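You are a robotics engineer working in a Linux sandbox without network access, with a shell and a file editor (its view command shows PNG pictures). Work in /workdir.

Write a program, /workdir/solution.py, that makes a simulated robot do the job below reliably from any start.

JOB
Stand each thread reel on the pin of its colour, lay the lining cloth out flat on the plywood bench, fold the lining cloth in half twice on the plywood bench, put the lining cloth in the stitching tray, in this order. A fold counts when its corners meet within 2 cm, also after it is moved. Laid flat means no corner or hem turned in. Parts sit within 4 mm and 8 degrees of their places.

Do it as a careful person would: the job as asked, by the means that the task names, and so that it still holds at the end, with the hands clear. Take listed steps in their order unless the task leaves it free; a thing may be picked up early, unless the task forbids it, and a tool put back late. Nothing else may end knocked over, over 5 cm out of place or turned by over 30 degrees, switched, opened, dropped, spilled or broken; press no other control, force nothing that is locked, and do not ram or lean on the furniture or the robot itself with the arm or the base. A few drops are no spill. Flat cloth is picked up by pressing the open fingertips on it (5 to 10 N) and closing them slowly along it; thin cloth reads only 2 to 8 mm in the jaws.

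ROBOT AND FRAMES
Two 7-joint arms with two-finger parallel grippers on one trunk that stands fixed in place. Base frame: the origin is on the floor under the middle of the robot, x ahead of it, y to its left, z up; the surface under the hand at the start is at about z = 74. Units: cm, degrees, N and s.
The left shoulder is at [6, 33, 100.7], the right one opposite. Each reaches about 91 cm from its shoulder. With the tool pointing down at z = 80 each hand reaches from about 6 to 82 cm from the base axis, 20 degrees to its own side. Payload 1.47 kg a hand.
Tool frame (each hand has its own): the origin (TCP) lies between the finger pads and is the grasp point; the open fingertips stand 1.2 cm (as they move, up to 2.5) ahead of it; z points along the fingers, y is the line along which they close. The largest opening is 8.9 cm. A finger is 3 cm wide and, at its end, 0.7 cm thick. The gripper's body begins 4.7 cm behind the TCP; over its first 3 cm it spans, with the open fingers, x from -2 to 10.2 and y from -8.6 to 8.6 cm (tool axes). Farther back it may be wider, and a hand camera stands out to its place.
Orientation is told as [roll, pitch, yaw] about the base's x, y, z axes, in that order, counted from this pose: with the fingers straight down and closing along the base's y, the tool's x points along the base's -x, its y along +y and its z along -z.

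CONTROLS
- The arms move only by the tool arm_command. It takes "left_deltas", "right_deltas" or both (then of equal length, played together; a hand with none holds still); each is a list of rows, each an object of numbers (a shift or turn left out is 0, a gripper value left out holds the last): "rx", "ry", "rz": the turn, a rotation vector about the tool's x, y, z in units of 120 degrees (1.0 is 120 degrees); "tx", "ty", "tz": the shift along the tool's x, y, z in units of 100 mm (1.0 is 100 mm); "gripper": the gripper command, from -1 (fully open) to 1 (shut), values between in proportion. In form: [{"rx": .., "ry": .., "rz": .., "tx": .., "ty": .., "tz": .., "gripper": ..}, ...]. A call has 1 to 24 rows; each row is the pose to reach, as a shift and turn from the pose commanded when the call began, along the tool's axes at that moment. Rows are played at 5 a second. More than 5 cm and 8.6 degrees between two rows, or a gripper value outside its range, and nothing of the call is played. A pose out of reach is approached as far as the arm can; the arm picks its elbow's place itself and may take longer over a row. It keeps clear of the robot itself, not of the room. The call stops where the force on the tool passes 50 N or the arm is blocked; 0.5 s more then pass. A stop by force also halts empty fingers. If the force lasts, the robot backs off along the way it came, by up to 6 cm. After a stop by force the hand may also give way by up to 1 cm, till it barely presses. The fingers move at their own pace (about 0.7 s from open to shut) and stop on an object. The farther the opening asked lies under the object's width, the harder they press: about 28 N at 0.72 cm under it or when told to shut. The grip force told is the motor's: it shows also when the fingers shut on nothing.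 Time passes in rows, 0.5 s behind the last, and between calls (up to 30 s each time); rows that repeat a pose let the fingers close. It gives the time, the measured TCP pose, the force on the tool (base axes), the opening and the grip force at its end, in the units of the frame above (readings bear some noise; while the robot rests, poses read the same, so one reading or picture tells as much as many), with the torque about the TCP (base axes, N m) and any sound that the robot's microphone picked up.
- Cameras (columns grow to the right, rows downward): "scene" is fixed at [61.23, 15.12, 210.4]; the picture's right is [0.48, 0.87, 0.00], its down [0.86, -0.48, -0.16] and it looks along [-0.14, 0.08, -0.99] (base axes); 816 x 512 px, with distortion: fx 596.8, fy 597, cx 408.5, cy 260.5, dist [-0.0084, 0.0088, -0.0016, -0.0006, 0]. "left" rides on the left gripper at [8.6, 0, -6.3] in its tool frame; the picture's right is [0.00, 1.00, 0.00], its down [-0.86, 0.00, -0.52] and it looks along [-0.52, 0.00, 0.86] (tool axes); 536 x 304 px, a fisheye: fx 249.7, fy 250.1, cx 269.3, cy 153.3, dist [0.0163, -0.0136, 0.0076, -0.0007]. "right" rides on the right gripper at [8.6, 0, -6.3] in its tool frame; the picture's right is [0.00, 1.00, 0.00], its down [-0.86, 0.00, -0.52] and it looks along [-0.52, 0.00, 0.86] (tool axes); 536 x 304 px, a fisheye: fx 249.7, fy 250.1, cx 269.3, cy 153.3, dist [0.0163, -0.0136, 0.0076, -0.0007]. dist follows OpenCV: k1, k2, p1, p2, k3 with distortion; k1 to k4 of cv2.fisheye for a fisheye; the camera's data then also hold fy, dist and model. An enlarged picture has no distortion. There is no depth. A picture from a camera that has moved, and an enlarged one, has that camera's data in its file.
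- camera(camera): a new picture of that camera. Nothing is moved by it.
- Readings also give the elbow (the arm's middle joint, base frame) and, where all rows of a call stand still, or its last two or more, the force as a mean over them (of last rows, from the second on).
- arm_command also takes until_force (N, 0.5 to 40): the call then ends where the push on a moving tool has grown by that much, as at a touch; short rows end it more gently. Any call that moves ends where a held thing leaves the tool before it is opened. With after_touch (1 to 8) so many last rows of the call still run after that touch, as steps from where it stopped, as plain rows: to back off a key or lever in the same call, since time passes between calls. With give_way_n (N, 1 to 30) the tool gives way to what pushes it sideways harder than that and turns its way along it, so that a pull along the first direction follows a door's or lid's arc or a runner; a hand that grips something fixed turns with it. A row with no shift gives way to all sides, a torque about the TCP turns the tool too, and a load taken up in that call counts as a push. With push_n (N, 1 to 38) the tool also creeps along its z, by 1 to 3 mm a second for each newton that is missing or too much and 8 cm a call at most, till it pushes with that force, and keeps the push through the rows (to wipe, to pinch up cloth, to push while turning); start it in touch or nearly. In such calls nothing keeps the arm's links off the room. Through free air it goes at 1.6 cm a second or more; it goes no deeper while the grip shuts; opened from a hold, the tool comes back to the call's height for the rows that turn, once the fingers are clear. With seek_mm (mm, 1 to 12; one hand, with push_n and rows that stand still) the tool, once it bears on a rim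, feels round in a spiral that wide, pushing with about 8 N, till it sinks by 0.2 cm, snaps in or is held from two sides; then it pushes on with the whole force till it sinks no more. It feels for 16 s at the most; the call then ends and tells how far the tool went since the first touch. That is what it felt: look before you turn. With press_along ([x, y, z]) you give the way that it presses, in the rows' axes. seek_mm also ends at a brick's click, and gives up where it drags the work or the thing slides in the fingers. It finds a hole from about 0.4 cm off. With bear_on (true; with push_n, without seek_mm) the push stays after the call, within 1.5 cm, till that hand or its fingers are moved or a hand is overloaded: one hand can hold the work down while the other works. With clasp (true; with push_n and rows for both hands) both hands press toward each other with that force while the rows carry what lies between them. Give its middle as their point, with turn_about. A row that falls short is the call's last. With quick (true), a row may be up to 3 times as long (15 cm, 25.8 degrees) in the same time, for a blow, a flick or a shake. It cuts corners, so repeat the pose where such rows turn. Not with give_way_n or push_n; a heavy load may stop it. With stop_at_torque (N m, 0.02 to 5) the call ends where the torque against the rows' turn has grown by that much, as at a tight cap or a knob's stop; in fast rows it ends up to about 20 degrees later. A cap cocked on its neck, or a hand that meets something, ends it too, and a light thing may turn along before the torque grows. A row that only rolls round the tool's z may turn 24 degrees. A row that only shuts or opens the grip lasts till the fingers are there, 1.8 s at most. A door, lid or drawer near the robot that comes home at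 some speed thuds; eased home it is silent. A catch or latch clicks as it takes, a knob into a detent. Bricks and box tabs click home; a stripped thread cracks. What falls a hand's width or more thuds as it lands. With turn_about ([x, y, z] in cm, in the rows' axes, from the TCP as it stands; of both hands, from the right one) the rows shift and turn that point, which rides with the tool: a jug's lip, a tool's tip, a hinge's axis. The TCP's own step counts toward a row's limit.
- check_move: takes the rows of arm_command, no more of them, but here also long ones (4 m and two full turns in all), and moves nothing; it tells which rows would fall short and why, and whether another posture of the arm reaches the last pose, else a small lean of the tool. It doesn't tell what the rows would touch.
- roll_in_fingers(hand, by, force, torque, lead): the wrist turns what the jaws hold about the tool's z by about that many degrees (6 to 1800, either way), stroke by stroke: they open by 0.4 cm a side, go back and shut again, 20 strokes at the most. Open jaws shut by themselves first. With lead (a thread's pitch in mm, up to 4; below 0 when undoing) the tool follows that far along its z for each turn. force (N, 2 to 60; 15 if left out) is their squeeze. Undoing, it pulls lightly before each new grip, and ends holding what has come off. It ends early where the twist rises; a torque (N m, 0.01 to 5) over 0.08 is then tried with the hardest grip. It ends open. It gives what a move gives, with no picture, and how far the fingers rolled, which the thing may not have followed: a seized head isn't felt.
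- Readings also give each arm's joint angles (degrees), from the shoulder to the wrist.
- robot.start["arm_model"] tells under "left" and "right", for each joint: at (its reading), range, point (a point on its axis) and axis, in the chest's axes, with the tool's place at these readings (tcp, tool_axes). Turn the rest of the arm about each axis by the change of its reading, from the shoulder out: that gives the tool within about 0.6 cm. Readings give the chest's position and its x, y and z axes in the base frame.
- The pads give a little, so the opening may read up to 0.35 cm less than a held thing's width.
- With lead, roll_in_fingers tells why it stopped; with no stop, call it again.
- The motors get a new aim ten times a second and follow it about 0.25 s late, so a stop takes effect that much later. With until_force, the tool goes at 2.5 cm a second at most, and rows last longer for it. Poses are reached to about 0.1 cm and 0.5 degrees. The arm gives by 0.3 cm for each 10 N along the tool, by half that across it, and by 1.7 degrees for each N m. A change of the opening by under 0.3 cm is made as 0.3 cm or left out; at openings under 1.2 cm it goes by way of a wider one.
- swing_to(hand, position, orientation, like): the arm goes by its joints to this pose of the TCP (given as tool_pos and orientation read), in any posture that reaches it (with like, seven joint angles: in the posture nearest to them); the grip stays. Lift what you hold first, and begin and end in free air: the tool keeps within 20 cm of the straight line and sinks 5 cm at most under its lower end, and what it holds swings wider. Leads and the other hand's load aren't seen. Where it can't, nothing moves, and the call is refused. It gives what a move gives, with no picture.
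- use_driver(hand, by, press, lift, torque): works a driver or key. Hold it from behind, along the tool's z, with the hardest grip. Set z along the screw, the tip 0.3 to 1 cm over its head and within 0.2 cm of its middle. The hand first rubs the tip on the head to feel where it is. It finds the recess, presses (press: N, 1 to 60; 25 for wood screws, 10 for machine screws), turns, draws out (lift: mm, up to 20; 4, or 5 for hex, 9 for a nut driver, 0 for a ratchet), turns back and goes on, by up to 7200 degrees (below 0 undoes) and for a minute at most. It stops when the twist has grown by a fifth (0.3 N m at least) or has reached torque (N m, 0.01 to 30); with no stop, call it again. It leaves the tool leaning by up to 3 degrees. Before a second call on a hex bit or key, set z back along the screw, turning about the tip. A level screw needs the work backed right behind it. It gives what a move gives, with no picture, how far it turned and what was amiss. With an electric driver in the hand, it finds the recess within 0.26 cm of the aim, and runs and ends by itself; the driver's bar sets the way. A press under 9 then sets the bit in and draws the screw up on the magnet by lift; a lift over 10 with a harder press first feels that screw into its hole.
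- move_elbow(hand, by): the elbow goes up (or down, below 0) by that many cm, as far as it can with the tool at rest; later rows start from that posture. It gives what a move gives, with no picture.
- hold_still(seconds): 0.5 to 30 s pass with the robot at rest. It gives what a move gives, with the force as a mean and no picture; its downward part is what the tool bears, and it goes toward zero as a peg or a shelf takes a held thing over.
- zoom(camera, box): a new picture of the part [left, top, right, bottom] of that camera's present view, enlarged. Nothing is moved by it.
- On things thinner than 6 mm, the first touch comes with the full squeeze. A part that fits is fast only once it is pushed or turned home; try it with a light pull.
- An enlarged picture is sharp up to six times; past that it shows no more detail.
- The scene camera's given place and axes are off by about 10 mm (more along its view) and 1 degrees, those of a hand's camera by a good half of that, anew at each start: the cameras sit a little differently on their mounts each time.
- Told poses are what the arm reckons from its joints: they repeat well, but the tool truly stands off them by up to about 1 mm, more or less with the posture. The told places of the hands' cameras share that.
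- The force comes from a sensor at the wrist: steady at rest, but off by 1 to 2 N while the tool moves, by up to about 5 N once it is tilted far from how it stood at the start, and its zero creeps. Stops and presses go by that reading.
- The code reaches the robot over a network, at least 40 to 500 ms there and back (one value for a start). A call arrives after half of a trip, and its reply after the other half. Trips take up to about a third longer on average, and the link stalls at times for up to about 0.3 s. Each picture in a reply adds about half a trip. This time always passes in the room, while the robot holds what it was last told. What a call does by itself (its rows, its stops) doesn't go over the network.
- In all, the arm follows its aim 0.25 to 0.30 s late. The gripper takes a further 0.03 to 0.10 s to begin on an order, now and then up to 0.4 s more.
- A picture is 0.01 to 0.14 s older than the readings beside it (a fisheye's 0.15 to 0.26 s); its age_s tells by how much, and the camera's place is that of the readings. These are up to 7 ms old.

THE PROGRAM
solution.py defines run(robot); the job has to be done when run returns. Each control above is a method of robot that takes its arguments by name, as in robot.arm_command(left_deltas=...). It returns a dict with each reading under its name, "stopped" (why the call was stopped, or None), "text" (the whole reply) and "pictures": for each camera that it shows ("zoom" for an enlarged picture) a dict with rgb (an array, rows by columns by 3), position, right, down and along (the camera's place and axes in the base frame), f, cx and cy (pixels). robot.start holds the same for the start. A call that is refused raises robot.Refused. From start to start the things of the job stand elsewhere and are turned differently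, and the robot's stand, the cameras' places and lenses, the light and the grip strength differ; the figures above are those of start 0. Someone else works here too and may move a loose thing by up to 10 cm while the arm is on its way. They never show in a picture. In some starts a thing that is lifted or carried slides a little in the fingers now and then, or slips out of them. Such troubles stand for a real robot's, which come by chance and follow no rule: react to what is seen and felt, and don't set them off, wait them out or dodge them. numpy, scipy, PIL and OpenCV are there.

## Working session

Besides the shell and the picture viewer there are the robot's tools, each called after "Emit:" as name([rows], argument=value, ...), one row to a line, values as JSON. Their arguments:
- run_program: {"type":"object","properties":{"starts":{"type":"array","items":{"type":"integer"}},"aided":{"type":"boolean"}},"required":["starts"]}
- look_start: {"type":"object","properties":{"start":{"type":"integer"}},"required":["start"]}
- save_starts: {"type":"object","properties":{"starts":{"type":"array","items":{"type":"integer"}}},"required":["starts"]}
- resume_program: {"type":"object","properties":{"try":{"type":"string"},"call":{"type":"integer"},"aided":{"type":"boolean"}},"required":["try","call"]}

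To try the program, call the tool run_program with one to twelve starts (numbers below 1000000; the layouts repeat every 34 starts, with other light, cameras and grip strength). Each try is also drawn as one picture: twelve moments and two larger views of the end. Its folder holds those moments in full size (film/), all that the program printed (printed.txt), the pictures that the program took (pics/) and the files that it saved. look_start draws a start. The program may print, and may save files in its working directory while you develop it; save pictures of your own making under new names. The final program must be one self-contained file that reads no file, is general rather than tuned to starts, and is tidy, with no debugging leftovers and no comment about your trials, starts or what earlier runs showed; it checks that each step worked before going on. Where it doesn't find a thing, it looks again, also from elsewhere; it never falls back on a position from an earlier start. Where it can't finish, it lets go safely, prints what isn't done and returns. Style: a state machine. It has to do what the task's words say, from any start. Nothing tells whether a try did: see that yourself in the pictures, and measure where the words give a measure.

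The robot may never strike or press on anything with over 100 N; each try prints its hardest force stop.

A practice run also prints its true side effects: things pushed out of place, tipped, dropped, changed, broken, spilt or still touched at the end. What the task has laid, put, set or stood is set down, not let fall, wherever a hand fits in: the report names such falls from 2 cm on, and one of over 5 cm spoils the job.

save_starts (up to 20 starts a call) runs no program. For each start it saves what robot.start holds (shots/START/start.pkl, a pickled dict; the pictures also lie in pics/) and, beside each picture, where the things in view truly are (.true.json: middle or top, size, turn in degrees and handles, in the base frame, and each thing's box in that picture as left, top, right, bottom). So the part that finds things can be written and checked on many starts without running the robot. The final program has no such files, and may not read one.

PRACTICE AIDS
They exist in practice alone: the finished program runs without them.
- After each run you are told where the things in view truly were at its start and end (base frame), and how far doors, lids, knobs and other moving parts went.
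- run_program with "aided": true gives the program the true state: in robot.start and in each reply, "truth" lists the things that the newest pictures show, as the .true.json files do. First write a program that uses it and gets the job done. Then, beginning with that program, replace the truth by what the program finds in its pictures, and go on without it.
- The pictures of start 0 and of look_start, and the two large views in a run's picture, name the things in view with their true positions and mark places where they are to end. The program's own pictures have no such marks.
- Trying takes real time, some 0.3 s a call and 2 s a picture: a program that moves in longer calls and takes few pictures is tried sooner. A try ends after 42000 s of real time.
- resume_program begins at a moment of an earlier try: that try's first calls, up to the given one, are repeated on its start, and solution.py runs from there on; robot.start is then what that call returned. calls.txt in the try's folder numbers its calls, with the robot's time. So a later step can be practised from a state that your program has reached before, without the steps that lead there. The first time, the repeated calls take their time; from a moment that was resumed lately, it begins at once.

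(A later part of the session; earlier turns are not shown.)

```bash
cd /workdir; sed -n 1,440p src/h_cloth.py
```

```text
# ---------------------------------------------------------------- states: the cloth

PINCH_OPENING, CORNER_INSET, FINGER_THICKNESS = 5.5, 2.0, 0.7
CORNER_SWEEP, END_SWEEP = 4.0, 4.8  # how much cloth a finger sweeps up from a hem
SCOOP_DEPTH, SCOOP_INSET, SCOOP_BRINK = 2.2, 2.4, 0.8
OVERHANGS = (0.8, 1.25, 1.75), (0.65, 1.0, 1.35)  # the least, best and most for the scoop, over a wide and a narrow gap
SKIM = 0.65  # a height just over that of four layers
ARM_GIVE = 0.04  # cm for each newton
TOUCH = 15.0  # N, ends a move that meets something unforeseen
FOUR_LAYERS = (0.295, 0.8)  # the opening of fingers that hold four layers by their faces
SHARP = 1.05  # how blunt a corner may look that is not turned in
CLOTH_AREA = CLOTH_SIDES[0] * CLOTH_SIDES[1]
CORNER_PATS = ((3.6, 3.6), (1.3, 4.2), (4.2, 1.3), (2.4, 2.4), (1.3, 1.3), (0.25, 0.25))  # from its two hems
END_PATS = list(itertools.product((0.0, 0.3, 0.6, 0.9), (4.0, 2.7, 1.4, 0.3)))  # shares of half the end, and cm inward
# Ways to carry the folded cloth: flip, tilt and outward lean. Its layers shift least if it is well tilted and not flipped.
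TILTED, UPRIGHT = ((0, 45, 0), (0, 30, 0), (0, 30, 20)), ((0, 15, 0), (0, 15, 20), (0, 15, 40))
FLIPPED = (180, 30, 0), (180, 30, 20), (180, 15, 20), (180, 15, 40)
CARRIES = (30.0, TILTED), (30.0, UPRIGHT), (23.0, TILTED + UPRIGHT), (30.0, FLIPPED), (23.0, FLIPPED)  # ranked, each with the scoop's cant
GRIP_PATS = list(itertools.product((4.2, 1.4), (5.1, 3.9, 2.7, 1.5, 0.3)))


@dataclass(frozen=True)
class Pinch:
    """Both fingers pressed on the cloth, to meet at a spot. They move evenly, or one is the anchor
    on the spot, higher by a step, while the other sweeps toward it."""
    spot: np.ndarray
    sweep: np.ndarray
    opening: float
    force: float = 10.0
    anchored: bool = False
    step: float = 0.0
    most_tilt: float = 42.0

    def pose(self, turn, opening, z):
        cant = math.degrees(math.asin(self.step / (max(opening, 2.0) + 2 * FINGER_THICKNESS)))
        return turn.leaning(cant * self.sweep).touching(at(self.spot - self.anchored * opening / 2 * self.sweep, z), opening)

    def levelled(self, moment):
        """The same with the step that puts most of the force on the sweeping finger, given the moment of that force."""
        return replace(self, step=self.step + np.clip(0.003 * (moment @ self.sweep + 26.0), -0.03, 0.2)) if self.step else self

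    def closing(self, turn, z):
        """The poses and openings by which the fingers shut at a height and ease off."""
        openings = (self.opening, *np.linspace(self.opening, 0.5, round(3.0 + 1.4 * self.opening)))
        steps = [(opening, z) for opening in openings] + [(0.0, BENCH_Z + 0.2)] * 4
        return [(self.pose(turn, *step), step[0]) for step in steps]


@dataclass(frozen=True)
class Scoop(Pinch):
    """The pinch for a side that overhangs the bench. The anchor holds it down at the bench's edge
    till the other finger has come up from below; then both rise, and take all its layers by their
    faces. inward: square to the side. aside: from its middle. span: the size behind it."""
    cant: float = 0.0
    overhang: float = 0.0
    widest: float = 0.0
    inward: np.ndarray = None
    aside: np.ndarray = None
    span: float = 0.0

    @property
    def hang(self):
        """How far down the cloth reaches when it hangs from here."""
        return np.hypot(self.span - SCOOP_DEPTH + 1.0, 2 * length(self.aside) + SCOOP_INSET)

    def hanging(self, arm, turn, point, swing, flip, tilt, stops):
        """Poses along the diagonal of the cloth as it would lie, held at a point, swung round and perhaps flipped.
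        At each stop (run, height, share) the tool is tilted and turned, so that it hangs by this diagonal."""
        aside, inward = Frame(np.zeros(2), swing).place([self.aside, self.inward * way(flip)[0]])
        diagonal = unit((self.span / 2 - 2.5) * inward - aside)
        turns = [turn.leaning(share * tilt * unit(aside)).turned(share * tilt * np.sign(across(inward) @ diagonal), turn.pos) for *_, share in stops]
        return [arm.reaching(at(point + run * diagonal, BENCH_Z + z), turn.heading, turn.lean) for (run, z, _), turn in zip(stops, turns)]

    def pose(self, turn, opening, z):
        pose = turn.leaning(self.cant * self.sweep)
        x, y, ahead = pose.axes.T
        anchor = at(self.spot, BENCH_Z + CLOTH_THICKNESS + 1.5 * abs(x[2])) + (z - BENCH_Z) * ahead / ahead[2]
        return pose.to(anchor - opening / 2 * y * np.sign(y[:2] @ self.sweep) - tip_ahead(opening) * ahead)

    def risen(self, turn, opening, share=1.0):
        return self.pose(turn, opening, BENCH_Z).shifted(share * at(0.7 * self.sweep, 1.0))

    def closing(self, turn, z):
        touch = (SCOOP_BRINK + 0.4) / way(self.cant)[0]
        return ([(self.pose(turn, opening, z), opening) for opening in (self.opening, *np.linspace(self.opening, touch, 4))]
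                + [(self.risen(turn, *step), step[0]) for step in np.linspace((touch, 0.0), (1.0, 1.0), 6)[1:]]
                + [(self.risen(turn, opening), opening) for opening in (0.5, 0.0, 0.0, 0.0, 0.0)])


@dataclass(frozen=True)
class Packet:
    """The twice folded cloth: its corners, and the way from its loose ends to its second fold."""
    corners: np.ndarray
    toward_fold: np.ndarray

    def moved_to(self, corners):
        """The same as seen elsewhere: where it droops over the bench's edge, it is as long as before."""
        (was, was_far), (near, far) = (np.roll(figure, -np.argmin(side_middles(figure)[:, 0]), 0)[[[0, 1], [3, 2]]] for figure in (self.corners, corners))
        near = far + unit(near - far) * np.maximum(length(near - far), length(was - was_far) - 0.2)[:, None]
        return replace(self, corners=np.vstack([near, far[::-1]]))

    @property
    def near_side(self):
        """The middle of the side that faces the robot, the way inward from it, and the sizes along and across it."""
        middles = side_middles(self.corners)
        k = int(np.argmin(middles[:, 0]))
        return *side_of(self.corners, k), length(middles[k - 1] - middles[k - 3]), length(middles[k - 2] - middles[k])


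def side_of(corners, k):
    """The middle of a side of a figure, and the way inward from it."""
    return side_middles(corners)[k], across(unit(corners[(k + 1) % 4] - corners[k]))


def side_middles(corners):
    return (corners + np.roll(corners, -1, 0)) / 2


def rectangle(low, high):
    return np.array([low, (high[0], low[1]), high, (low[0], high[1])], float)


def filling(low, high):
    """Points all over a rectangle."""
    return np.stack(np.meshgrid(*np.linspace(low, high, 15).T), -1).reshape(-1, 2)


def spread_out(width, longer=0.0):
    """Points all over the flat cloth, from the middle of a side of some width."""
    return filling((0.0, -width / 2), (CLOTH_SIDES[int(width < np.mean(CLOTH_SIDES))] + longer, width / 2))


def trail(hang, first, last):
    """Runs and heights by which a hanging cloth is begun to be laid down: it is dragged when its
    hem first touches, so that this trails, and again at last."""
    touch = hang + first + last
    return [(touch + 1.5, hang + 1.5), (touch - 1.5, hang - 1.5), (touch - 1.5 - first, hang - 3.5)]


def drape(hang, edge):
    """The same for a cloth that is let down beyond the bench's edge and drawn up over it."""
    return [(edge + 2.5, hang + 2.0), (edge + 2.5, hang - 5.5), (edge - 0.45 * hang, 0.58 * hang)]


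def distinct(frames, costs, count):
    """The numbers of the cheapest frames that differ from each other."""
    best = []
    for k in np.argsort(costs)[:600]:
        if len(best) < count and all(length(frames[k].centre - frames[b].centre) + abs(frames[k].yaw - frames[b].yaw) / 4 > 3.2 for b in best):
            best.append(k)
    return best


def legs(routes, first, last=None):
    """The key poses of routes, as legs for all their hands."""
    return [{route.hand: route.keys[k] for route in routes} for k in range(len(routes[0].keys))[first:last]]


def endings(turn, goal, ahead, ways):
    """Yields the costs and poses of ways to set a held hem down at a goal. At best the tool leans,
    and its rear finger then strokes the hem down, which might else fall backward."""
    for lean, stroke in ways:
        last = turn.leaning(-lean * ahead)
        opened = last.touching(goal + at(0.02 * lean * ahead, 0.0), 3.0)
        away = opened.shifted(at(stroke * ahead, 0.2))
        yield 120.0 - 2 * lean - 10 * stroke, [last.touching(goal + at(-2.3 * ahead, 2.8)), last.touching(goal), opened, away, away.raised(5.0)]


def sliding(shift):
    """The way on from a pinch for open fingers that slide along the bench."""
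    def onward(hand, pinch, turn):
        end = pinch.pose(turn, pinch.opening, BENCH_Z).shifted(shift)
        yield 0.0, [end, end.at_height(TRAVEL_Z)]

    return onward


def patting(pats):
    """The same for fingers that touch down at several spots."""
    def onward(hand, _, turn):
        poses = [pat.pose(turn, 0.0, BENCH_Z) for pat in pats]
        yield 0.0, [*poses, poses[-1].at_height(TRAVEL_Z)]

    return onward


def first_of(plans):
    return next(filter(None, plans), [])


def cheapest(plans):
    return min(filter(None, plans), key=total_price, default=[])


class ClothStates:
    """The states that lay the cloth out, fold it and put it in the tray."""

    def begin_cloth(self):
        self.place.heap = []
        self.fallback = self.recover_cloth
        return self.look_at_cloth

    def look_at_cloth(self):
        """Tells from the cloth's outline how far the job has come, and so what is next."""
        self.cloth = self.place.cloth_outline()
        if self.overhangs():
            return self.draw_back
        stored = self.folds == 2 and self.place.in_tray(self.cloth.rim)
        if self.folds == 2 and (stored or not self.packet) and self.cloth.turned_back() and self.tries["strokes"] < 3:
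            return self.stroke_corner
        if self.touch_up and (self.misfit(self.folds) < 2.0 + self.folds if self.folds else self.is_neat(0, False, 0.35)):
            state, self.touch_up = self.touch_up, None
            return state
        folds = min(range(self.folds + 1), key=self.misfit)
        if not self.is_neat(folds, stored):
            return self.lift_cloth
        self.folds, self.cloth_steps, self.lifted_area = folds, folds + 1 + stored, 0.0
        return (self.fold_once, self.fold_again, self.push_to_edge, None)[folds + stored]

    def is_neat(self, folds, stored, slack=0.0):
        """Whether the cloth lies as it should, folded so often. A wavy hem passes where more lifts
        don't help, a turned corner never. On its way to the tray the cloth may droop."""
        cloth, misfit = self.cloth, self.misfit(folds)
        if folds == 0:
            stuck = min(self.tries["stuck"], 4)
            return (cloth.bluntness.max() - slack < SHARP + 0.04 * stuck and misfit - slack < 1.2 + 0.12 * stuck
                    and self.place.bare(cloth.rim).min() > -1.0 - stuck)
        if folds == 1:
            return misfit < 1.9 and not cloth.turned_back(cloth.corners[np.argsort(cloth.corners @ self.trailed)[2:]])
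        return misfit < 4.0 if self.packet and not stored else misfit < 2.0 and not cloth.turned_back()

    def overhangs(self):
        """Whether the cloth lies spread, with a hem at the bench's front edge."""
        at_edge = (self.cloth.rim[:, 0] < self.place.corner[0] + 1.5).sum() * self.cloth.STEP
        self.tries["draws"] = self.tries["draws"] + 1 if at_edge > 8.0 and self.cloth.area > 0.7 * CLOTH_AREA else 0
        return 0 < self.tries["draws"] < 3

    def misfit(self, folds):
        """How far the outline is from that of a cloth that lies flat or is neatly folded so often."""
        shapes = [np.tile(np.divide(CLOTH_SIDES, parts), 2) for parts in itertools.product((1, 2), (1, 2)) if np.prod(parts) == 2 ** folds]
        off = min(np.abs(np.roll(self.cloth.sides, k) - shape).max() for shape in shapes for k in (0, 1))
        return max(off, self.cloth.unevenness)

    # Taking hold of it and letting go.

    def cloth_routes(self, options, opening=PINCH_OPENING, **how):
        if not all(options.values()):
            return []
        if len(options) == 1:
            how["other"] = self.place.parking(OTHER[next(iter(options))]).postures
        return self.body.routes_together(options, opening, self.place.blocks(), **how)

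    def pinch_options(self, hand, pinches, outboard, onward):
        """The ways to take one of some pinches and go on, best with the camera outboard; onward
        yields costs and further poses for the hand, a pinch and a turn of the tool."""
        grips = []
        tilts = [tilt for tilt in (0, 7, -7, 16, -16, 28, -28, 42, -42) if abs(tilt) <= pinches[0].most_tilt]
        for (rank, pinch), side, tilt in itertools.product(enumerate(pinches), (90, -90), tilts):
            heading = bearing(pinch.sweep) + side
            turn = self.body.arm[hand].unwound(Pose.tilted(at(pinch.spot, BENCH_Z), heading, tilt))
            grip = pinch.pose(turn, pinch.opening, BENCH_Z)
            grips.append((abs(tilt) + 40 * rank + 10 * (way(heading) @ outboard < 0), [grip.at_height(TRAVEL_Z), grip], (pinch, turn)))
        clear = [route.keys for route in self.body.routes(hand, grips, pinches[0].opening, self.place.blocks()) if route.room > 0]
        grips = sorted((grip for grip in grips if any(grip[1] is keys for keys in clear)), key=lambda grip: grip[0])
        return [(cost + more, keys + poses, note) for cost, keys, note in grips[:9] for more, poses in onward(hand, *note)]

    def either_hand(self, pinch, onward, opening=None):
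        """The best route for one hand to take a pinch and go on, perhaps with another opening."""
        return cheapest(self.cloth_routes({hand: self.pinch_options(hand, [pinch], way(0.0), onward)}, opening or pinch.opening) for hand in HANDS)

    def press(self, grips, openings, ground=BENCH_Z):
        """Puts the fingers down on the cloth. grips: for each hand a pinch and the turn of the
        tool. Returns the poses last aimed at, and the height to which each hand has to go for its force."""
        body = self.body

        def poses(heights):
            return {hand: pinch.pose(turn, openings[hand], heights[hand]) for hand, (pinch, turn) in grips.items()}

        if any(body.pose(hand).tips[2] > ground + 3.0 for hand in grips):
            body.move({**poses(dict.fromkeys(grips, ground + 1.8)), "open": openings}, until_force=TOUCH)
        free, heights = {hand: body.force(hand)[2] for hand in grips}, dict.fromkeys(grips, ground - 0.1)
        body.move(poses(heights), speed=4.0)
        for again in (True, False):
            aims, pushes = poses(heights), {hand: body.force(hand)[2] - free[hand] for hand in grips}
            heights = {hand: heights[hand] - ARM_GIVE * max(pinch.force - pushes[hand], -10.0) for hand, (pinch, _) in grips.items()}
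            if not again or all(pushes[hand] > pinch.force / 2 for hand, (pinch, _) in grips.items()):
                return aims, heights
            body.check(body.play({hand: [(pose, None)] for hand, pose in poses(heights).items()}, aims))

    def pinch(self, grips):
        """Presses the open fingers on the cloth, shuts them along the bench and eases off."""
        aims, heights = self.press(grips, {hand: pinch.opening for hand, (pinch, _) in grips.items()})
        self.holding = {**self.holding, **grips}
        reply = self.body.play({hand: pinch.levelled(self.body.moment(hand)).closing(turn, heights[hand]) for hand, (pinch, turn) in grips.items()}, aims)
        if reply["stopped"]:
            self.body.move({hand: self.body.pose(hand).raised(0.4) for hand in grips}, {"open": dict.fromkeys(grips, 0.0), "wait": 0.8})
        self.note_holds()

    def note_holds(self):
        self.holding = {hand: grip for hand, grip in self.holding.items() if self.body.opening(hand) > 0.05}

    def approach(self, routes):
        """Goes to the beginning of routes and on down toward the cloth."""
        for hand in set(HANDS) - {route.hand for route in routes}:
            self.place.park(hand)
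        for route in sorted(routes, key=lambda route: -route.keys[0].pos[0]):
            self.place.go(route)
        self.body.move({**{route.hand: route.keys[1].raised(7.0) for route in routes},
                        "open": {route.hand: route.note[0].opening for route in routes}})

    def take(self, routes):
        """Pinches the cloth at the beginning of routes. Returns whether all hands hold it."""
        self.approach(routes)
        self.pinch({route.hand: route.note for route in routes})
        return len(self.holding) == len(routes)

    def spread(self, grips):
        """Presses the shut fingers down and opens them along the bench, which draws flat what they held."""
        aims, heights = self.press(grips, dict.fromkeys(grips, 0.0))
        tracks = {}
        for hand, (pinch, turn) in grips.items():
            z = heights[hand]
            steps = [(opening, z) for opening in (0.0, *np.linspace(1.3, pinch.opening, 9))]
            steps += [(pinch.opening, height) for height in (z, z + 1.0, *np.linspace(z + 4.0, TRAVEL_Z - 2.0, 4))]
            tracks[hand] = [(pinch.pose(turn, opening, height), opening) for opening, height in steps]
        self.holding = {}
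        self.body.check(self.body.play(tracks, aims))

    def release(self, opening, down, opened, *onward):
        """Opens the fingers slowly on their way from one pose to the next, and takes them onward."""
        self.holding = {}
        self.body.check(self.body.play({hand: [(down[hand].blend(pose, t), opening * t) for t in (*np.linspace(0.3, 1.0, 5), 1.0, 1.0)]
                                        for hand, pose in opened.items()}))
        self.body.move(*onward[:-1], {**onward[-1], "speed": 16.0}, speed=6.0)

    def slide(self, routes):
        self.approach(routes)
        aims, heights = self.press({route.hand: route.note for route in routes}, {route.hand: route.note[0].opening for route in routes})
        count = 2 + max(steps_needed(*route.keys[1:3], 1.2, 7.0) for route in routes)
        tracks = {route.hand: [(pose.raised(heights[route.hand] - BENCH_Z), None) for pose in between([route.keys[k] for k in (1, 1, 2, 2)], (1, count, 2))]
                  for route in routes}
        self.body.check(self.body.play(tracks, aims))
        if self.body.attempt(*legs(routes, -1))["stopped"]:
            self.body.move(*legs(routes, -1))

    def trailing(self, hand, goal, back, turn, runs, lean, opening):
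        """The poses to lower a hanging cloth by runs and heights to a goal, so that it trails out behind, and to leave it."""
        *high, low, down = [at(goal + run * back, BENCH_Z + height) for run, height in runs]
        poses = [self.body.arm[hand].reaching(point, turn.heading, turn.lean) for point in high]
        turn = turn.leaning(lean * back)
        opened = turn.touching(down - at((opening / 2 - 0.75) * back, 0.0), opening)
        return poses + [turn.touching(low), turn.touching(down), opened, opened.raised(5.0), opened.at_height(TRAVEL_Z)]

    def trail_down(self, steps, speed):
        """Goes through the legs by which a hanging cloth is trailed out, till the fingers are down."""
        *hung, touch, drag, low, down = steps
        self.body.move(*hung, {"wait": 1.0}, speed=1.4 * speed)
        self.body.move(touch, drag, low, speed=speed)
        self.body.move(down, until_force=TOUCH)
        return unit(sum(low[hand].tips - down[hand].tips for hand in down)[:2])

    # Laying it out.

    def places_to_lay(self, width, aheads=(3.0, 5.5, 8.0, 11.0, 14.0), yaws=range(-20, 21, 4)):
        """Frames for the cloth's near edge, some way ahead of the bench's, between tray and board; the
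        best first. A cloth that overhangs needs room to be drawn back."""
        place, drawn = self.place, max(3.0 - min(aheads), 0.0)
        frames = [Frame(place.corner + [ahead, aside], yaw) for ahead in aheads for aside in np.arange(45.0, 95.0) for yaw in yaws]
        shape = spread_out(width, drawn)
        points = np.array([frame.place(shape) for frame in frames])
        free = place.bare(np.maximum(points, place.corner + [7.0 * (drawn > 0), 0.0]), 1.2).min(1)
        costs = (5 * np.maximum(3.0 - free, 0) - 0.3 * np.minimum(free, 7.0) + 0.3 * np.abs(points[..., 0].min(1) - 29.0)
                 + np.array([abs(frame.yaw) / 5 + abs(frame.centre[1]) / 10 for frame in frames]))
        return [frames[k] for k in distinct(frames, costs, 12)]

    def lift_routes(self, tips, top_layer, hang, backward):
        """Routes on which hands sweep up tips of the cloth, or pinch only their top layer, and hold it
        up between them over a place. Unless it may be backward, the hem that they hold ends facing the robot."""
        points = {hand: tip.point for hand, tip in tips.items()}
        middle = self.cloth.rim.mean(0)
        chords = {hand: points.get(OTHER[hand], middle) - points[hand] for hand in tips}
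        width = np.clip(length(chords["left"]) - 5.0, 17.0, 30.0) if len(tips) == 2 else 0.0
        options = {}
        for hand, tip in tips.items():
            toward = 1 if (tip.ways[0] - tip.ways[1]) @ chords[hand] > 0 else -1
            along = tip.ways[toward < 0]
            swing = wrap(-90 * SIDE[hand] - bearing(chords[hand])) + wrap(bearing(chords[hand]) - bearing(along))
            end = hang + [0.0, SIDE[hand] * width / 2]
            turned = width / 2 * unit(unit(-chords[hand]) + [0.0, SIDE[hand]])
            midway = (np.mean(list(points.values()), 0) + hang) / 2 + turned

            def onward(hand, pinch, turn, swing=swing * (width > 0), midway=midway, end=end):
                arm = self.body.arm[hand]
                for lean in (0.0, 25.0):
                    yield lean / 5, [turn.touching(at(pinch.spot, BENCH_Z + 9.0)),
                                     arm.reaching(at(midway, 102.0), turn.heading + swing / 2, lean * way(arm.outward(midway))),
                                     arm.reaching(at(end, 122.0), turn.heading + swing, lean * way(arm.outward(end)))]

            inward = toward * across(along)
            if width and way(bearing(inward) + swing)[0] < 0 and not backward:
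                return []
            sweeps = [(tip.point + (CORNER_INSET + skew / 40) * along + CORNER_SWEEP * inward, way(skew) @ [inward, along]) for skew in (0.0, 40.0)]
            pinches = [Pinch(spot + 0.5 * along, sweep, 5.0) if top_layer else Pinch(spot, sweep, CORNER_SWEEP + 1.5, anchored=True) for spot, sweep in sweeps]
            options[hand] = self.pinch_options(hand, pinches, -np.add(*tip.ways), onward)
        return self.cloth_routes(options)

    def lift_choices(self, spread, stuck, top_layer):
        """Yields lists of ways to take the cloth, the best first: by two tips, or else by one. A cloth
        that is spread, or has not opened further, is best taken by another side than last time, so that its
        worst corner comes to the front; in the end by a short side."""
        cloth, laid_away = self.cloth, self.trailed[0] < 0
        flawed = spread and (stuck or cloth.bluntness.max() > SHARP)
        worst = cloth.corners[cloth.bluntness.argmax()]
        if spread:
            same = cloth.area < 0.9 * CLOTH_AREA and not stuck and not laid_away
            liking = (0.6 + stuck) * np.array([same, 1.0, 2.0 * (laid_away or stuck == 2)])
        else:
            liking = {1: (0.0, 0.5, 3.0), 2: (0.0, 3.0, 0.5)}.get(stuck, (0.0, 0.0, 0.0))

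        def worth(pair):
            side = (pair[0].point + pair[1].point) / 2 - cloth.rim.mean(0)
            fit = 0.35 if cloth.area > 0.95 * CLOTH_AREA and length(pair[0].point - pair[1].point) > 39.0 else 1.0
            mends = 4.0 if flawed and unit(side)[0] < 0.7 and min(length(tip.point - worst) for tip in pair) < 5.0 else 1.0
            return fit * mends * cloth.worth(*pair) * (1.0 + (length(side) > 4.0) * liking[np.digitize(unit(side) @ self.trailed, (-0.7, 0.7))])

        tips = [tip for tip in cloth.tips if tip.point[0] > self.place.corner[0] + (-1.0 if top_layer else 2.0)] or cloth.tips
        pairs = sorted(((a, b) for a, b in itertools.combinations(tips, 2) if length(a.point - b.point) > 17), key=worth, reverse=True)
        for pair in pairs[:8] if spread or stuck < 4 else []:
            yield [dict(zip(HANDS, pair)), dict(zip(HANDS, pair[::-1]))]
        for tip in sorted(tips, key=lambda tip: -tip.quality):
            yield [{hand: tip} for hand in HANDS]

    def lift_cloth(self):
        """Takes the cloth by what look like the ends of an edge, holds it up and stretches it. If it
        may lie double, every other try takes only the top layer; a spoilt fold is opened from its hems."""
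        body, area = self.body, self.cloth.area
        opened = area - self.lifted_area > max(0.04 * self.lifted_area, 0.12 * (CLOTH_AREA - self.lifted_area))
        self.tries["stuck"] = 1 if self.folds else 0 if opened else self.tries["stuck"] + 1
```

```bash
cd /workdir; sed -n 440,876p src/h_cloth.py
```

```text
        self.tries["stuck"] = 1 if self.folds else 0 if opened else self.tries["stuck"] + 1
        self.folds, self.cloth_steps, self.lifted_area, self.packet = 0, 0, area, None
        self.tries["pinches"] = self.tries["strokes"] = self.tries["pushes"] = self.tries["scoops"] = 0
        spread, stuck = area > 0.8 * CLOTH_AREA and self.tries["stuck"] < 9, self.tries["stuck"] % 5
        top_layer = stuck % 2 and not spread
        hang = self.places_to_lay(CLOTH_SIDES[0])[0].place([24.0, 0.0])
        routes = first_of(cheapest(self.lift_routes(tips, top_layer, hang, backward) for tips in ways)
                          for ways in self.lift_choices(spread, stuck, top_layer) for backward in (False, True))
        if not routes:
            raise Setback("no hand can take the lining cloth")
        if not self.take(routes):
            missed = {route.hand: route.note for route in routes if route.hand not in self.holding}
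            body.move({hand: body.pose(hand).raised(4.0) for hand in missed})
            self.pinch({hand: (replace(pinch, spot=pinch.spot + 2.0 * unit(self.cloth.rim.mean(0) - pinch.spot)), turn)
                        for hand, (pinch, turn) in missed.items()})
        if len(self.holding) < (len(routes) if area > 0.33 * CLOTH_AREA else 1):
            raise Setback("the lining cloth is not in the fingers")
        body.move(*legs(routes, 2))
        for route in routes:
            body.raise_elbow(route.hand)
        if len(self.holding) == 2:
            spare = (np.hypot(*CLOTH_SIDES) - 6.0 - length(routes[0].keys[-1].tips - routes[1].keys[-1].tips)) / 2
            body.attempt({route.hand: route.keys[-1].shifted([0.0, SIDE[route.hand] * spare]) for route in routes}, until_force=2.5)
        return self.lay_cloth

    def lay_options(self, frame, width, away, drags):
        """For each holding hand, the ways to trail the cloth out in a frame, away from the robot or
        toward it. Without drags it is draped over the bench's edge."""
        hem = width + 2 * CORNER_INSET
        span = CLOTH_SIDES[int(hem < np.mean(CLOTH_SIDES))]
        back, hang = frame.axes[0] * (-1 if away else 1), span - 2.3 + 4.0 * (hem < 32.0)
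        options = {}
        for hand in self.holding:
            arm, here = self.body.arm[hand], self.body.pose(hand)
            goal = frame.place([span - 3.0 if away else 3.0, SIDE[hand] * width / 2])
            options[hand] = []
            runs = trail(hang, *drags) if drags else drape(hang, (self.place.corner[0] - goal[0]) / back[0])
            runs += [(4.0, 4.0), (0.0, 2.5)]
            for lean, aside in itertools.product((0, 14, -14, 28, -28, 42, -42, 56), (0, 20, -20)):
                turn = Pose(here.pos, here.heading + frame.yaw, tuple(lean * way(arm.outward(goal)) + aside * frame.axes[1]))
                options[hand].append((abs(lean) + abs(aside), [here, here, *self.trailing(hand, goal, back, turn, runs, 0.0, 6.0)]))
        return options

    def lay_cloth(self):
        """Lowers the hanging cloth while drawing it along, so that the side that was up stays up. One
        of two hems hangs free over the bench's front edge, where it falls open. If no way is known,
        the arms follow the plainest as well as they can."""
        body = self.body
        self.note_holds()
        if not self.holding:
            return self.recover_cloth
        for hand in set(HANDS) - set(self.holding):
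            self.place.park(hand)
        held = length(body.pose("left").tips - body.pose("right").tips) - 0.8 if len(self.holding) == 2 else 0.0
        hem = np.clip(held + 2 * CORNER_INSET, *CLOTH_SIDES)
        backward = sum(way(bearing(pinch.sweep) + body.pose(hand).heading - turn.heading)[0] for hand, (pinch, turn) in self.holding.items()) < 0
        frames = self.places_to_lay(hem)
        widths = sorted({min(held, side + 1.0 - 2 * CORNER_INSET) for side in CLOTH_SIDES}, reverse=True)
        ways = [(frame, widths[0], backward, None if backward else (6.0, 3.0)) for ahead in ((4.0, 6.0) if backward else (-2.0, -1.0, 0.0))
                if held > 29.0 and (backward or self.lifted_area > 0.6 * CLOTH_AREA) for frame in self.places_to_lay(hem, [ahead], (-4, 0, 4))[:2]]
        ways += [(frame, width, away, drags) for width in widths for away in (backward, not backward) for frame in frames[:6]
                 for drags in ((6.0, 3.0), (4.0, 0.0))]
        routes = first_of(self.cloth_routes(self.lay_options(*how), onward=True) for how in ways)
        if not routes:
            plainest = self.lay_options(frames[0], widths[-1], False, (4.0, 0.0))
            routes = [Route(hand, options[0][1], None, 0.0, 0.0) for hand, options in plainest.items()]
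        self.trailed = self.trail_down(legs(routes, 2, -3), 16.0)
        self.holding, self.touch_up = {}, self.pat_corners
        body.move({"open": {route.hand: 6.0 for route in routes}, "wait": 0.6})
        body.move(*legs(routes, -3))
        return self.look_at_cloth

    def draw_back(self):
        """Presses on the far corners and slides the cloth back onto the bench: a hem that has hung free trails out flat."""
        corners, sides, edge = self.cloth.corners, self.cloth.sides, self.place.corner[0]
        k = int(np.argmax(side_middles(corners)[:, 0]))
        along = unit(corners[k - 3] - corners[k])
        outward = -across(along)
        span = CLOTH_SIDES[int(sides[k] < np.mean(CLOTH_SIDES))]
        hanging = edge - (corners[[k, k - 3]] - span * outward)[:, 0].min()
        rim = self.cloth.rim[self.cloth.rim[:, 0] > edge + 5.0]
        slides = [(abs(veer) / 30 - room / 3, (hanging + room) * way(bearing(outward) / 2 + veer)) for room in (4, 3, 2) for veer in range(-20, 21, 10)]
        _, slide = min(slides, key=lambda option: option[0] + 2 * max(0.5 - self.place.bare(rim + option[1], 1.2).min(), 0.0))

        def both_hands(inset):
            spots = corners[[k - 3, k]] + (inset + 1.5) * np.array([-along, along]) - inset * outward
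            return self.cloth_routes({hand: self.pinch_options(hand, [Pinch(spot, sweep, 0.0, 7.0) for sweep in (along, outward)], outward, sliding(slide))
                                      for hand, spot in zip(HANDS, spots)}, 0.0)

        routes = first_of(map(both_hands, (3.0, 5.5, 8.0))) or cheapest(
            self.either_hand(Pinch(side_middles(corners)[k] - inset * outward, along, 8.0), sliding(slide)) for inset in (3.0, 8.0))
        if not routes:
            return self.lift_cloth
        self.slide(routes)
        return self.look_at_cloth

    def pat(self, spots, sweep, ground=BENCH_Z):
        """A pinch leaves creases that make a hem stand up; light pats with shut fingers take them out.
        The last is for a corner's tip: the fingers come to it low, to bend it outward. Short of room, they keep farther in."""
        choices = ([Pinch(spot + inset * sweep, sweep, 0.0, 7.0, most_tilt=28.0) for spot in spots] for inset in (0.0, 1.1))
        for route in first_of(self.either_hand(pats[0], patting(pats)) for pats in choices):
            hand = route.hand
            self.approach([route])
            aims, heights = self.press({hand: route.note}, {hand: 0.0}, ground)
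            high, low, near = ground - BENCH_Z + 0.1 * 2 ** self.folds + np.array([1.9, 0.5, 0.0])
            down, poses = heights[hand] - BENCH_Z, []
            for last, key in zip(route.keys[1:], route.keys[2:-2]):
                poses += [pose.raised(high) for pose in between([last, key], [steps_needed(last, key, 4.5, 7.0)])]
                poses += [key.raised(z) for z in (low, near, down, down, low, high)]
            poses = poses[4:-1] + [poses[-2]] + [route.keys[-2].raised(z) for z in (low, near, *[down] * (3 + 3 * self.folds), low, high)]
            self.body.check(self.body.play({hand: [(pose, None) for pose in poses]}, aims))
            self.body.move(*legs([route], -1))

    def pat_corners(self):
        corners = self.cloth.corners
        for k in np.argsort(corners[:, 1]):
            ways = unit(corners[[k - 1, k - 3]] - corners[k])
            self.pat(corners[k] + np.dot(CORNER_PATS, ways), unit(ways.sum(0)))
        return self.look_at_cloth

    def pat_ends(self):
        """The same for the loose ends of the folded cloth, from their middle to the corners."""
        corners = self.cloth.corners
        k = int(np.argmin(side_middles(corners) @ self.toward_fold))
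        end, inward = side_of(corners, k)
        half = max(corners[[k, k - 3]] - end, key=lambda half: half @ self.trailed)
        self.pat(end + np.dot(END_PATS, [half, inward]), inward)
        return self.look_at_cloth

    def pat_in_tray(self):
        """The same for the corners by which it was carried."""
        corners = self.cloth.corners
        k = int(np.argmin(length(corners - self.routes[1].keys[-5].tips[:2])))
        ways = sorted(unit(corners[[k - 1, k - 3]] - corners[k]), key=lambda along: along @ self.trailed)
        self.pat(corners[k] + np.dot(GRIP_PATS, ways), ways[1], TRAY_FLOOR_Z)
        return self.look_at_cloth

    def stroke_corner(self):
        """Shut fingers skim over a corner that has fallen back, square to its fold, and roll it out."""
        self.tries["strokes"] += 1
        edges = self.cloth.inner_edges()
        corner = max(self.cloth.corners, key=lambda corner: np.maximum(12.0 - length(edges - corner), 0.0).sum())
        fold = edges[np.argsort(length(edges - corner))[:200]].mean(0)
        outward, ground = unit(corner - fold), self.place.ground(fold)
        run = min(2 * length(corner - fold) + 2.0, 14.0)
        fingers = [Pinch(corner - run * outward, way(bearing(outward) + skew), 0.0, most_tilt=28.0) for skew in (0, 40, -40, 90)]
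        for route in first_of(self.either_hand(pinch, sliding((run + 1.0) * outward)) for pinch in fingers):
            self.approach([route])
            self.body.move(*({route.hand: key.raised(ground - BENCH_Z + SKIM)} for key in route.keys[1:3]), speed=6.0)
            self.body.move(*legs([route], -1))
        return self.look_at_cloth

    # Folding it.

    def middle_line(self, k):
        """The ends of the cloth's middle line from one of its sides, and half the size that it has when folded there."""
        middles, sides = side_middles(self.cloth.corners), self.cloth.sides
        k = min(k, k + 2, key=lambda side: middles[side].sum())
        return middles[[k, k - 2]], np.array([length(middles[k] - middles[k - 2]) / 2, (sides[k] + sides[k - 2]) / 8])

    def places_for_fold(self, half, landing, yaws):
        """The best frames for the folded cloth. A frame's x runs along the fold and its y toward the
        hems, behind which there has to be room for their landing. The way to the front edge has to be
        free, and there has to be room for fingers at the ends."""
        place = self.place
        frames = [Frame(place.corner + [ahead, aside], yaw) for ahead in np.arange(11.3, 36.0, 1.0)
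                  for aside in np.arange(45.0, 100.0) for yaw in yaws]
        shape = filling(-half - [0.0, 3.0], half + [0.0, landing])
        points = np.array([frame.place(shape) for frame in frames])
        lane = [np.minimum(points[:, ::4], place.corner + [ahead, BENCH_WIDTH]) for ahead in (4.0, 10.0, 16.0)]
        free = place.bare(np.hstack([points, *lane])).min(1)
        frames = list(itertools.compress(frames, free > -2.0))
        ends = [place.bare(frame.place(rectangle((-half[0], -3.5), (half[0], 1.5))), 1.2).min() for frame in frames]
        costs = (8 * np.maximum(2.2 - free[free > -2.0], 0) + 8 * np.maximum(np.subtract(3.2, ends), 0)
                 + [2 * frame.centre[0] + abs(frame.centre[1]) / 2 + abs(wrap(2 * frame.yaw - 180.0)) / 4 for frame in frames])
        return [frames[k] for k in distinct(frames, costs, 12)]

    def hang_routes(self, pinches, frame, half, draped):
        """Routes for both hands to take two pinches, hang the cloth up by them and lay it down in a frame."""
        middle, back, plans = np.mean([pinch.spot for pinch in pinches], 0), frame.axes[1], []
        bite = pinches[0].opening / 2
        hang, goal = 2 * half[1] - bite + 0.5, frame.centre - (half[1] - bite) * back
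        for pair in (pinches, pinches[::-1]):
            lie = bearing(pair[0].spot - pair[1].spot)
            swing = wrap(frame.yaw % 180 - lie) if draped else wrap(2 * (frame.yaw - lie)) / 2
            if abs(swing) > 130.0:
                continue
            options = {}
            for hand, pinch in zip(HANDS, pair):
                end = Frame(goal, swing).place(pinch.spot - middle)
                runs = drape(hang, (self.place.corner[0] - end[0]) / back[0]) if draped else trail(hang, 4.0, 5.0)
                runs += [(8.0, 3.4), (0.0, 0.5)]
                midway = Frame((middle + goal + 12.0 * back) / 2, swing / 2).place(pinch.spot - middle)

                def onward(hand, pinch, turn, end=end, runs=runs, midway=midway, swing=swing):
                    up = [self.body.arm[hand].reaching(at(point, BENCH_Z + hang + 2.0), tool.heading, tool.lean)
                          for point, tool in ((pinch.spot, turn), (midway, turn.turned(swing / 2, turn.pos)))[:1 + (abs(swing) > 45.0)]]
                    for lean in (20.0, 10.0):
                        yield 20.0 - lean, up + self.trailing(hand, end, back, turn.turned(swing, turn.pos), runs, lean, 3.5)

                options[hand] = self.pinch_options(hand, [pinch], pinch.spot - middle, onward)
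            plans.append(self.cloth_routes(options))
        return cheapest(plans)

    def fold_routes(self, ends, half):
        """Routes to fold the cloth at a middle line. The fold is laid across the bench, and the hems
        are drawn up over its front edge if possible."""
        line = unit(ends[1] - ends[0])
        pinches = [Pinch(end + side * CORNER_INSET * line + 0.25 * across(line), across(line), 5.0) for end, side in zip(ends, (1, -1))]
        return first_of(self.hang_routes(pinches, frame, half, draped)
                        for draped, landing, yaws in ((True, -0.5, range(74, 107, 8)), (False, 9.0, (-90, 90)))
                        for frame in self.places_for_fold(half, landing, yaws))

    def fold_once(self):
        """Hung up by the ends of a middle line, the cloth falls into halves. The shorter line makes the
        second fold easier; if it is out of reach, the cloth is first laid another way round."""
        shorter, longer = sorted(map(self.middle_line, (0, 1)), key=lambda line: line[1][0])
        routes = self.fold_routes(*shorter)
        if not routes:
            self.tries["turns"] += 1
            routes = [] if self.tries["turns"] % 2 else self.fold_routes(*longer)
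        self.tries["pinches"] += 1
        if not routes or self.tries["pinches"] > 3:
            return self.lift_cloth
        if not self.take(routes) or max(map(self.body.opening, HANDS)) > 0.8:
            self.spread({route.hand: route.note for route in routes})
            return self.look_at_cloth
        self.folds, self.tries["pinches"], self.ridge = 1, 0, min(map(self.body.opening, HANDS))
        self.trailed = self.trail_down(legs(routes, 2, -3), 10.0)
        self.release(3.5, *legs(routes, -4))
        return self.look_at_cloth

    def over_routes(self, corners, k):
        """Routes for a hand to sweep up both layers at the middle of a strip's end and lay them on its other end,
        hem on hem, and rather a little too far: the push to the edge evens that out."""
        (end, inward), (other_end, back) = side_of(corners, k), side_of(corners, k - 2)
        surplus = length(other_end - corners[k - 2]) - length(end - corners[k])
        spot, goal = end + END_SWEEP * inward, other_end + (END_SWEEP - 0.8) * back - surplus * self.trailed
        ahead = unit(goal - spot)

        def onward(hand, pinch, turn):
            up = [turn.touching(at(pinch.spot + run * ahead, BENCH_Z + z)) for run, z in ((0.5, 2.5), (8.0, 10.0))]
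            turn = turn.turned(wrap(bearing(-back) - bearing(inward)), turn.pos)
            for cost, last in endings(turn, at(goal, BENCH_Z + 0.7), ahead, ((30, 6), (15, 6), (30, 3), (15, 3), (0, 3), (0, 0))):
                yield cost, [*up, turn.touching(at(goal - 12.0 * ahead, BENCH_Z + 10.0)), *last, last[-1].at_height(TRAVEL_Z)]

        return first_of(self.either_hand(Pinch(spot, inward, END_SWEEP + gap, 20.0, True, 0.17, 16.0), onward, 3.0) for gap in (1.5, 0.7))

    def outlook(self, routes):
        """The price of routes for the second fold, together with that of the way on to the tray.
        The left end is the better one to take."""
        corners, sweep = self.cloth.corners, routes[0].note[0].sweep
        behind = np.maximum((corners.mean(0) - corners) @ sweep, 0.0)
        way_on = self.way_to_tray(Packet(corners + behind[:, None] * sweep, -sweep), CARRIES[:3])
        return total_price(routes) + 130.0 * (sweep[1] > 0) + (3 * way_on[0] if way_on else 400.0)

    def fold_again(self):
        """One end of the strip is laid on the other. If only the top layer comes up, a corner of the other
        may be tucked under unseen, so the cloth is laid out anew."""
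        corners, sides = self.cloth.corners, self.cloth.sides
        short = int(np.argmin(sides[:2] + sides[2:]))
        routes = min(filter(None, (self.over_routes(corners, k) for k in (short, short + 2))), key=self.outlook, default=[])
        if not routes:
            return self.lift_cloth
        route, = routes
        pinch, turn = route.note
        if not self.take(routes) or self.body.opening(route.hand) < np.clip(1.85 * self.ridge, 0.325, 0.365):
            self.spread({route.hand: (replace(pinch, spot=pinch.spot - 1.2 * pinch.sweep), turn)})
            self.touch_up = self.lift_cloth
            return self.look_at_cloth
        self.folds, self.touch_up, self.toward_fold = 2, self.pat_ends, -pinch.sweep
        up, *over, down = legs(routes, 2, -4)
        self.body.move({**up, "speed": 6.0}, *over, speed=12.0)
        self.body.move(down, until_force=TOUCH)
        self.release(3.0, *legs(routes, -5))
        return self.look_at_cloth

    # Putting it away.

    def push_routes(self, packet, shift):
        """Routes for a hand to push the folded cloth by one end of its first fold, about in line with
        its middle, with the fingers apart if there is room."""
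        corners, toward_fold = packet.corners, packet.toward_fold
        k = int(np.argmin(side_middles(corners) @ toward_fold * np.sign(shift @ toward_fold)))
        side, inward = side_of(corners, k)
        slant, half, wide = shift / (shift @ inward), length(side - corners[k]), 0.5 + min(self.cloth.unevenness, 1.2)
        in_line = (side - corners.mean(0)) @ inward * slant @ across(inward)

        def routes(opening, sweep, front, gap, aside):
            room = half - 2.0 - 0.4 * opening
            spot = side + np.clip(aside, -room, room) * across(inward) - gap * slant - front * inward
            return self.either_hand(Pinch(spot, sweep, opening, 4.0, most_tilt=16.0), sliding(shift + gap * slant))

        return routes(8.0, across(inward), 1.5, wide, in_line) or first_of(
            routes(0.0, inward, FINGER_THICKNESS, gap, aside) for aside in (0.4 * in_line, 0.0, in_line) for gap in (wide, 0.1))

    @property
    def gap(self):
        """The room for a finger between the bench and the robot's stand, which the arms shun."""
        return self.place.corner[0] - STAND_FRONT - 2.47

    def scoop_for(self, packet, cant=0.0):
        """The scoop for the folded cloth's near side, at the loose corners, which it keeps together."""
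        middle, inward, width, span = packet.near_side
        aside = -(width / 2 - SCOOP_INSET) * np.sign(across(inward) @ packet.toward_fold) * across(inward)
        overhang, cant = self.place.corner[0] - (middle + aside)[0], cant if self.gap > 2.0 else min(cant, 23.0)
        opening, widest = (np.minimum(overhang + np.array([0.7 + 1.5 * abs(inward[1]), 3.0]), self.gap) + SCOOP_BRINK) * way(cant)[0]
        return Scoop(middle + aside + [overhang + SCOOP_BRINK, 0.0], way(0.0), opening, 5.0, most_tilt=28.0,
                     cant=cant, overhang=overhang, widest=widest, inward=inward, aside=aside, span=span)

    def push_plans(self, packet):
        """The cost, the first and the whole shift of ways to push the folded cloth till a little of it
        overhangs the bench's front edge, the easiest first. It arches up unless it is pushed nearly
        along its first fold, so it goes aslant, best by its loose ends, or zigzag."""
        place, scoop = self.place, self.scoop_for(packet)
        least, best, most = OVERHANGS[int(self.gap < 2.0)]
        inward, aside, short = scoop.inward, -unit(scoop.aside), (best - scoop.overhang) / scoop.inward[0]
        rim = np.linspace(packet.corners, np.roll(packet.corners, 1, 0), 10).reshape(-1, 2)
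        plans = {0: (-25.0, np.zeros(2), np.zeros(2))} if least < scoop.overhang < most else {}
        for there, back in list(itertools.product(range(0, 33, 2), range(0, 29, 2)))[1:]:
            ahead = short + (there - back) * aside[0] / inward[0]
            slant = ahead / (there + back)
            first, whole = (there or -back) * aside - (there or back) * slant * inward, (there - back) * aside - ahead * inward
            cost = 150 * max(abs(slant) - 0.25, 0.0) + 0.2 * (there + back) + 30 * (back > 0)
            if abs(slant) < 0.6 and cost < plans.get(there - back, [np.inf])[0]:
                lane = rim[:, None] + [first / 2, first, (first + whole) / 2, whole]
                if place.bare(np.maximum(lane, place.corner + [1.0, 0.0])).min() > min(place.bare(rim).min(), 0.0) - 0.5:
                    plans[there - back] = cost, first, whole
        return sorted(plans.values(), key=lambda plan: plan[0])

    def way_to_tray(self, packet, carries):
        """The cost of the easiest way, the routes for its first push, if any, and those from the edge
        to the tray. It is best if the push may fall short."""
        known, plans = {}, self.push_plans(packet)
        ways = sorted(((12.0 * rank + plan[0] + more, *plan[1:], short, *carry) for rank, carry in enumerate(carries) for plan in plans
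                       for short, more in ((2.0, 0.0), (0.0, 20.0))), key=lambda way: way[0])
        for cost, first, whole, short, cant, carry in ways:
            key = tuple(first)
            if first.any() and key not in known:
                known[key] = self.push_routes(packet, first + (0.3 if first @ packet.toward_fold > 0 else 1.0) * unit(first))
            early, there = (self.scoop_for(replace(packet, corners=packet.corners + whole - [0.0, less * np.sign(whole[1])]), cant) for less in (short, 0.0))
            routes = known.get(key, True) and self.routes_to_tray(early, carry, known) and self.routes_to_tray(there, carry, known)
            if routes:
                return cost, known.get(key), routes
        return None

    def push_to_edge(self):
        """Pushes the folded cloth toward a place at the edge from which a hand can take it to the tray."""
        self.tries["pushes"] += 1
        self.packet = self.packet or Packet(self.cloth.corners, self.toward_fold)
        hopeful = self.tries["pushes"] < 12 and self.tries["scoops"] < 3
        way_on = hopeful and self.way_to_tray(self.packet.moved_to(self.cloth.corners), CARRIES)
        if not way_on:
            return self.lift_cloth
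        _, pushes, self.routes = way_on
        if not pushes:
            return self.put_in_tray
        self.slide(pushes)
        return self.look_at_cloth

    def tray_route(self, lift, flip, tilt, lean):
        """The route on which a hand that has lifted the folded cloth draws it in over the tray's rim."""
        tray, arm, (scoop, turn), options = self.place.tray, self.body.arm[lift.hand], lift.note, []
        hang = scoop.hang
        stops = (hang + 7.0, hang + 7.0, 1.0), (hang + 7.0, hang + 2.0, 1.0), (hang - 1.0, hang - 2.0, 1.0), (hang / 2 - 1.0, hang / 2 + 0.5, 0.8)
        for quarter, shift in itertools.product(range(4), (0.0, 1.0, -1.0)):
            back = way(tray.yaw + 90 * quarter)
            room = TRAY_BAY_HALF[1 - quarter % 2] - length(scoop.aside) - SCOOP_INSET - 1.5
            side = tray.place(TRAY_BAY) + (TRAY_BAY_HALF[quarter % 2] - 2.2 - scoop.span + SCOOP_DEPTH) * back + shift * room * across(back)
            swing = bearing(back) - bearing(scoop.inward) + flip
            end, outward = Frame(side, swing).place(scoop.aside), way(arm.outward(side))
            last = turn.turned(swing, turn.pos).leaning(lean * outward)
            down = scoop.hanging(arm, last, end, swing, flip, tilt, stops)
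            winding = arm.unwound(down[0]).heading - down[0].heading
            for cost, poses in endings(last, at(end, TRAY_FLOOR_Z + 1.0), -back, ((15, 3), (0, 3), (0, 0))):
                keys = [*down, *poses, poses[-1].shifted(-16.0 * outward).at_height(TRAVEL_Z)]
                options.append((cost / 2 + 10 * abs(shift), [key.turned(winding, key.pos) for key in keys]))
        return next(iter(self.cloth_routes({lift.hand: options}, 3.0)), None)

    def routes_to_tray(self, scoop, carries, known):
        """Routes for a hand to scoop the folded cloth up and to lay it in the tray; known keeps them."""
        def onward(hand, _, turn):
            shut = scoop.risen(turn, 0.0)
            for tilt in (30.0, 0.0):
                stops = (0.0, 3.0, 0.0), (1.0, 5.0, 0.3), (9.0, scoop.hang - 7.0, 1.0), (12.0, scoop.hang + 7.0, 1.0)
                yield 15.0 - tilt / 2, [shut, *scoop.hanging(self.body.arm[hand], turn, shut.tips[:2], 0.0, 0.0, tilt, stops)]

        where = round(scoop.spot[1]), round(scoop.overhang, 2), scoop.cant
        if where not in known:
            lifts = [route for hand in HANDS for route in self.body.routes(hand, self.pinch_options(hand, [scoop], way(0.0), onward), scoop.opening,
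                                                                           self.place.blocks(), self.place.parking(OTHER[hand]).postures)]
            known[where] = sorted((lift for lift in lifts if lift.room > 0), key=lambda lift: lift.price)
        for carry, lift in itertools.product(carries, known[where]):
            turn = lift.note[1]
            key = carry, lift.hand, round(wrap(turn.heading - bearing(scoop.sweep))), round(way(turn.heading) @ turn.lean)
            if key not in known:
                known[key] = self.tray_route(lift, *carry)
            if known[key]:
                return lift, known[key]
        return None

    def put_in_tray(self):
        """The opening tells whether the fingers have all four layers; if not, they leave them where they were."""
        body, (lift, lay) = self.body, self.routes
        hand, (scoop, turn) = lift.hand, lift.note
        least, most = FOUR_LAYERS[0] - 0.02 * self.tries["scoops"], FOUR_LAYERS[1]
        self.tries["scoops"] += 1
        if self.take([lift]):
            for leg in legs([lift], 3, 5):
                if least < body.opening(hand) < most:
                    body.move(leg, speed=8.0)
            if least < body.opening(hand) < most:
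                body.move(*legs([lift], 5), speed=12.0)
                body.travel(lay, self.place.overall(BENCH_Z + scoop.hang))
                self.trail_down(legs([lay], 1, -4), 9.0)
                self.trailed, self.touch_up = unit((lay.keys[-6].tips - lay.keys[-5].tips)[:2]), self.pat_in_tray
                self.release(3.0, *legs([lay], -5))
                return self.look_at_cloth
            body.move(*legs([lift], 2, 3), speed=6.0)
        opened, out = (scoop.pose(turn, scoop.widest, BENCH_Z + z) for z in (0.9, 5.0))
        self.release(scoop.widest, *({hand: pose} for pose in (body.pose(hand), opened, out, out.at_height(TRAVEL_Z))))
        return self.look_at_cloth

    def recover_cloth(self):
        """After a setback: a hanging cloth is laid down, a low one let go; then hands up and another look."""
        body = self.body
        self.note_holds()
        self.tries["hanging"] += 1
        if any(body.pose(hand).pos[2] > TRAVEL_Z for hand in self.holding) and self.tries["hanging"] % 3:
            return self.lay_cloth
        if self.holding:
            body.attempt({hand: body.pose(hand).at_height(BENCH_Z + 4.0) for hand in self.holding}, until_force=8)
        body.move({"open": dict.fromkeys(HANDS, PINCH_OPENING), "wait": 0.6})
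        self.holding = {}
        for hand in HANDS:
            body.withdraw(hand, TRAVEL_Z, self.place.blocks())
        return self.look_at_cloth
```

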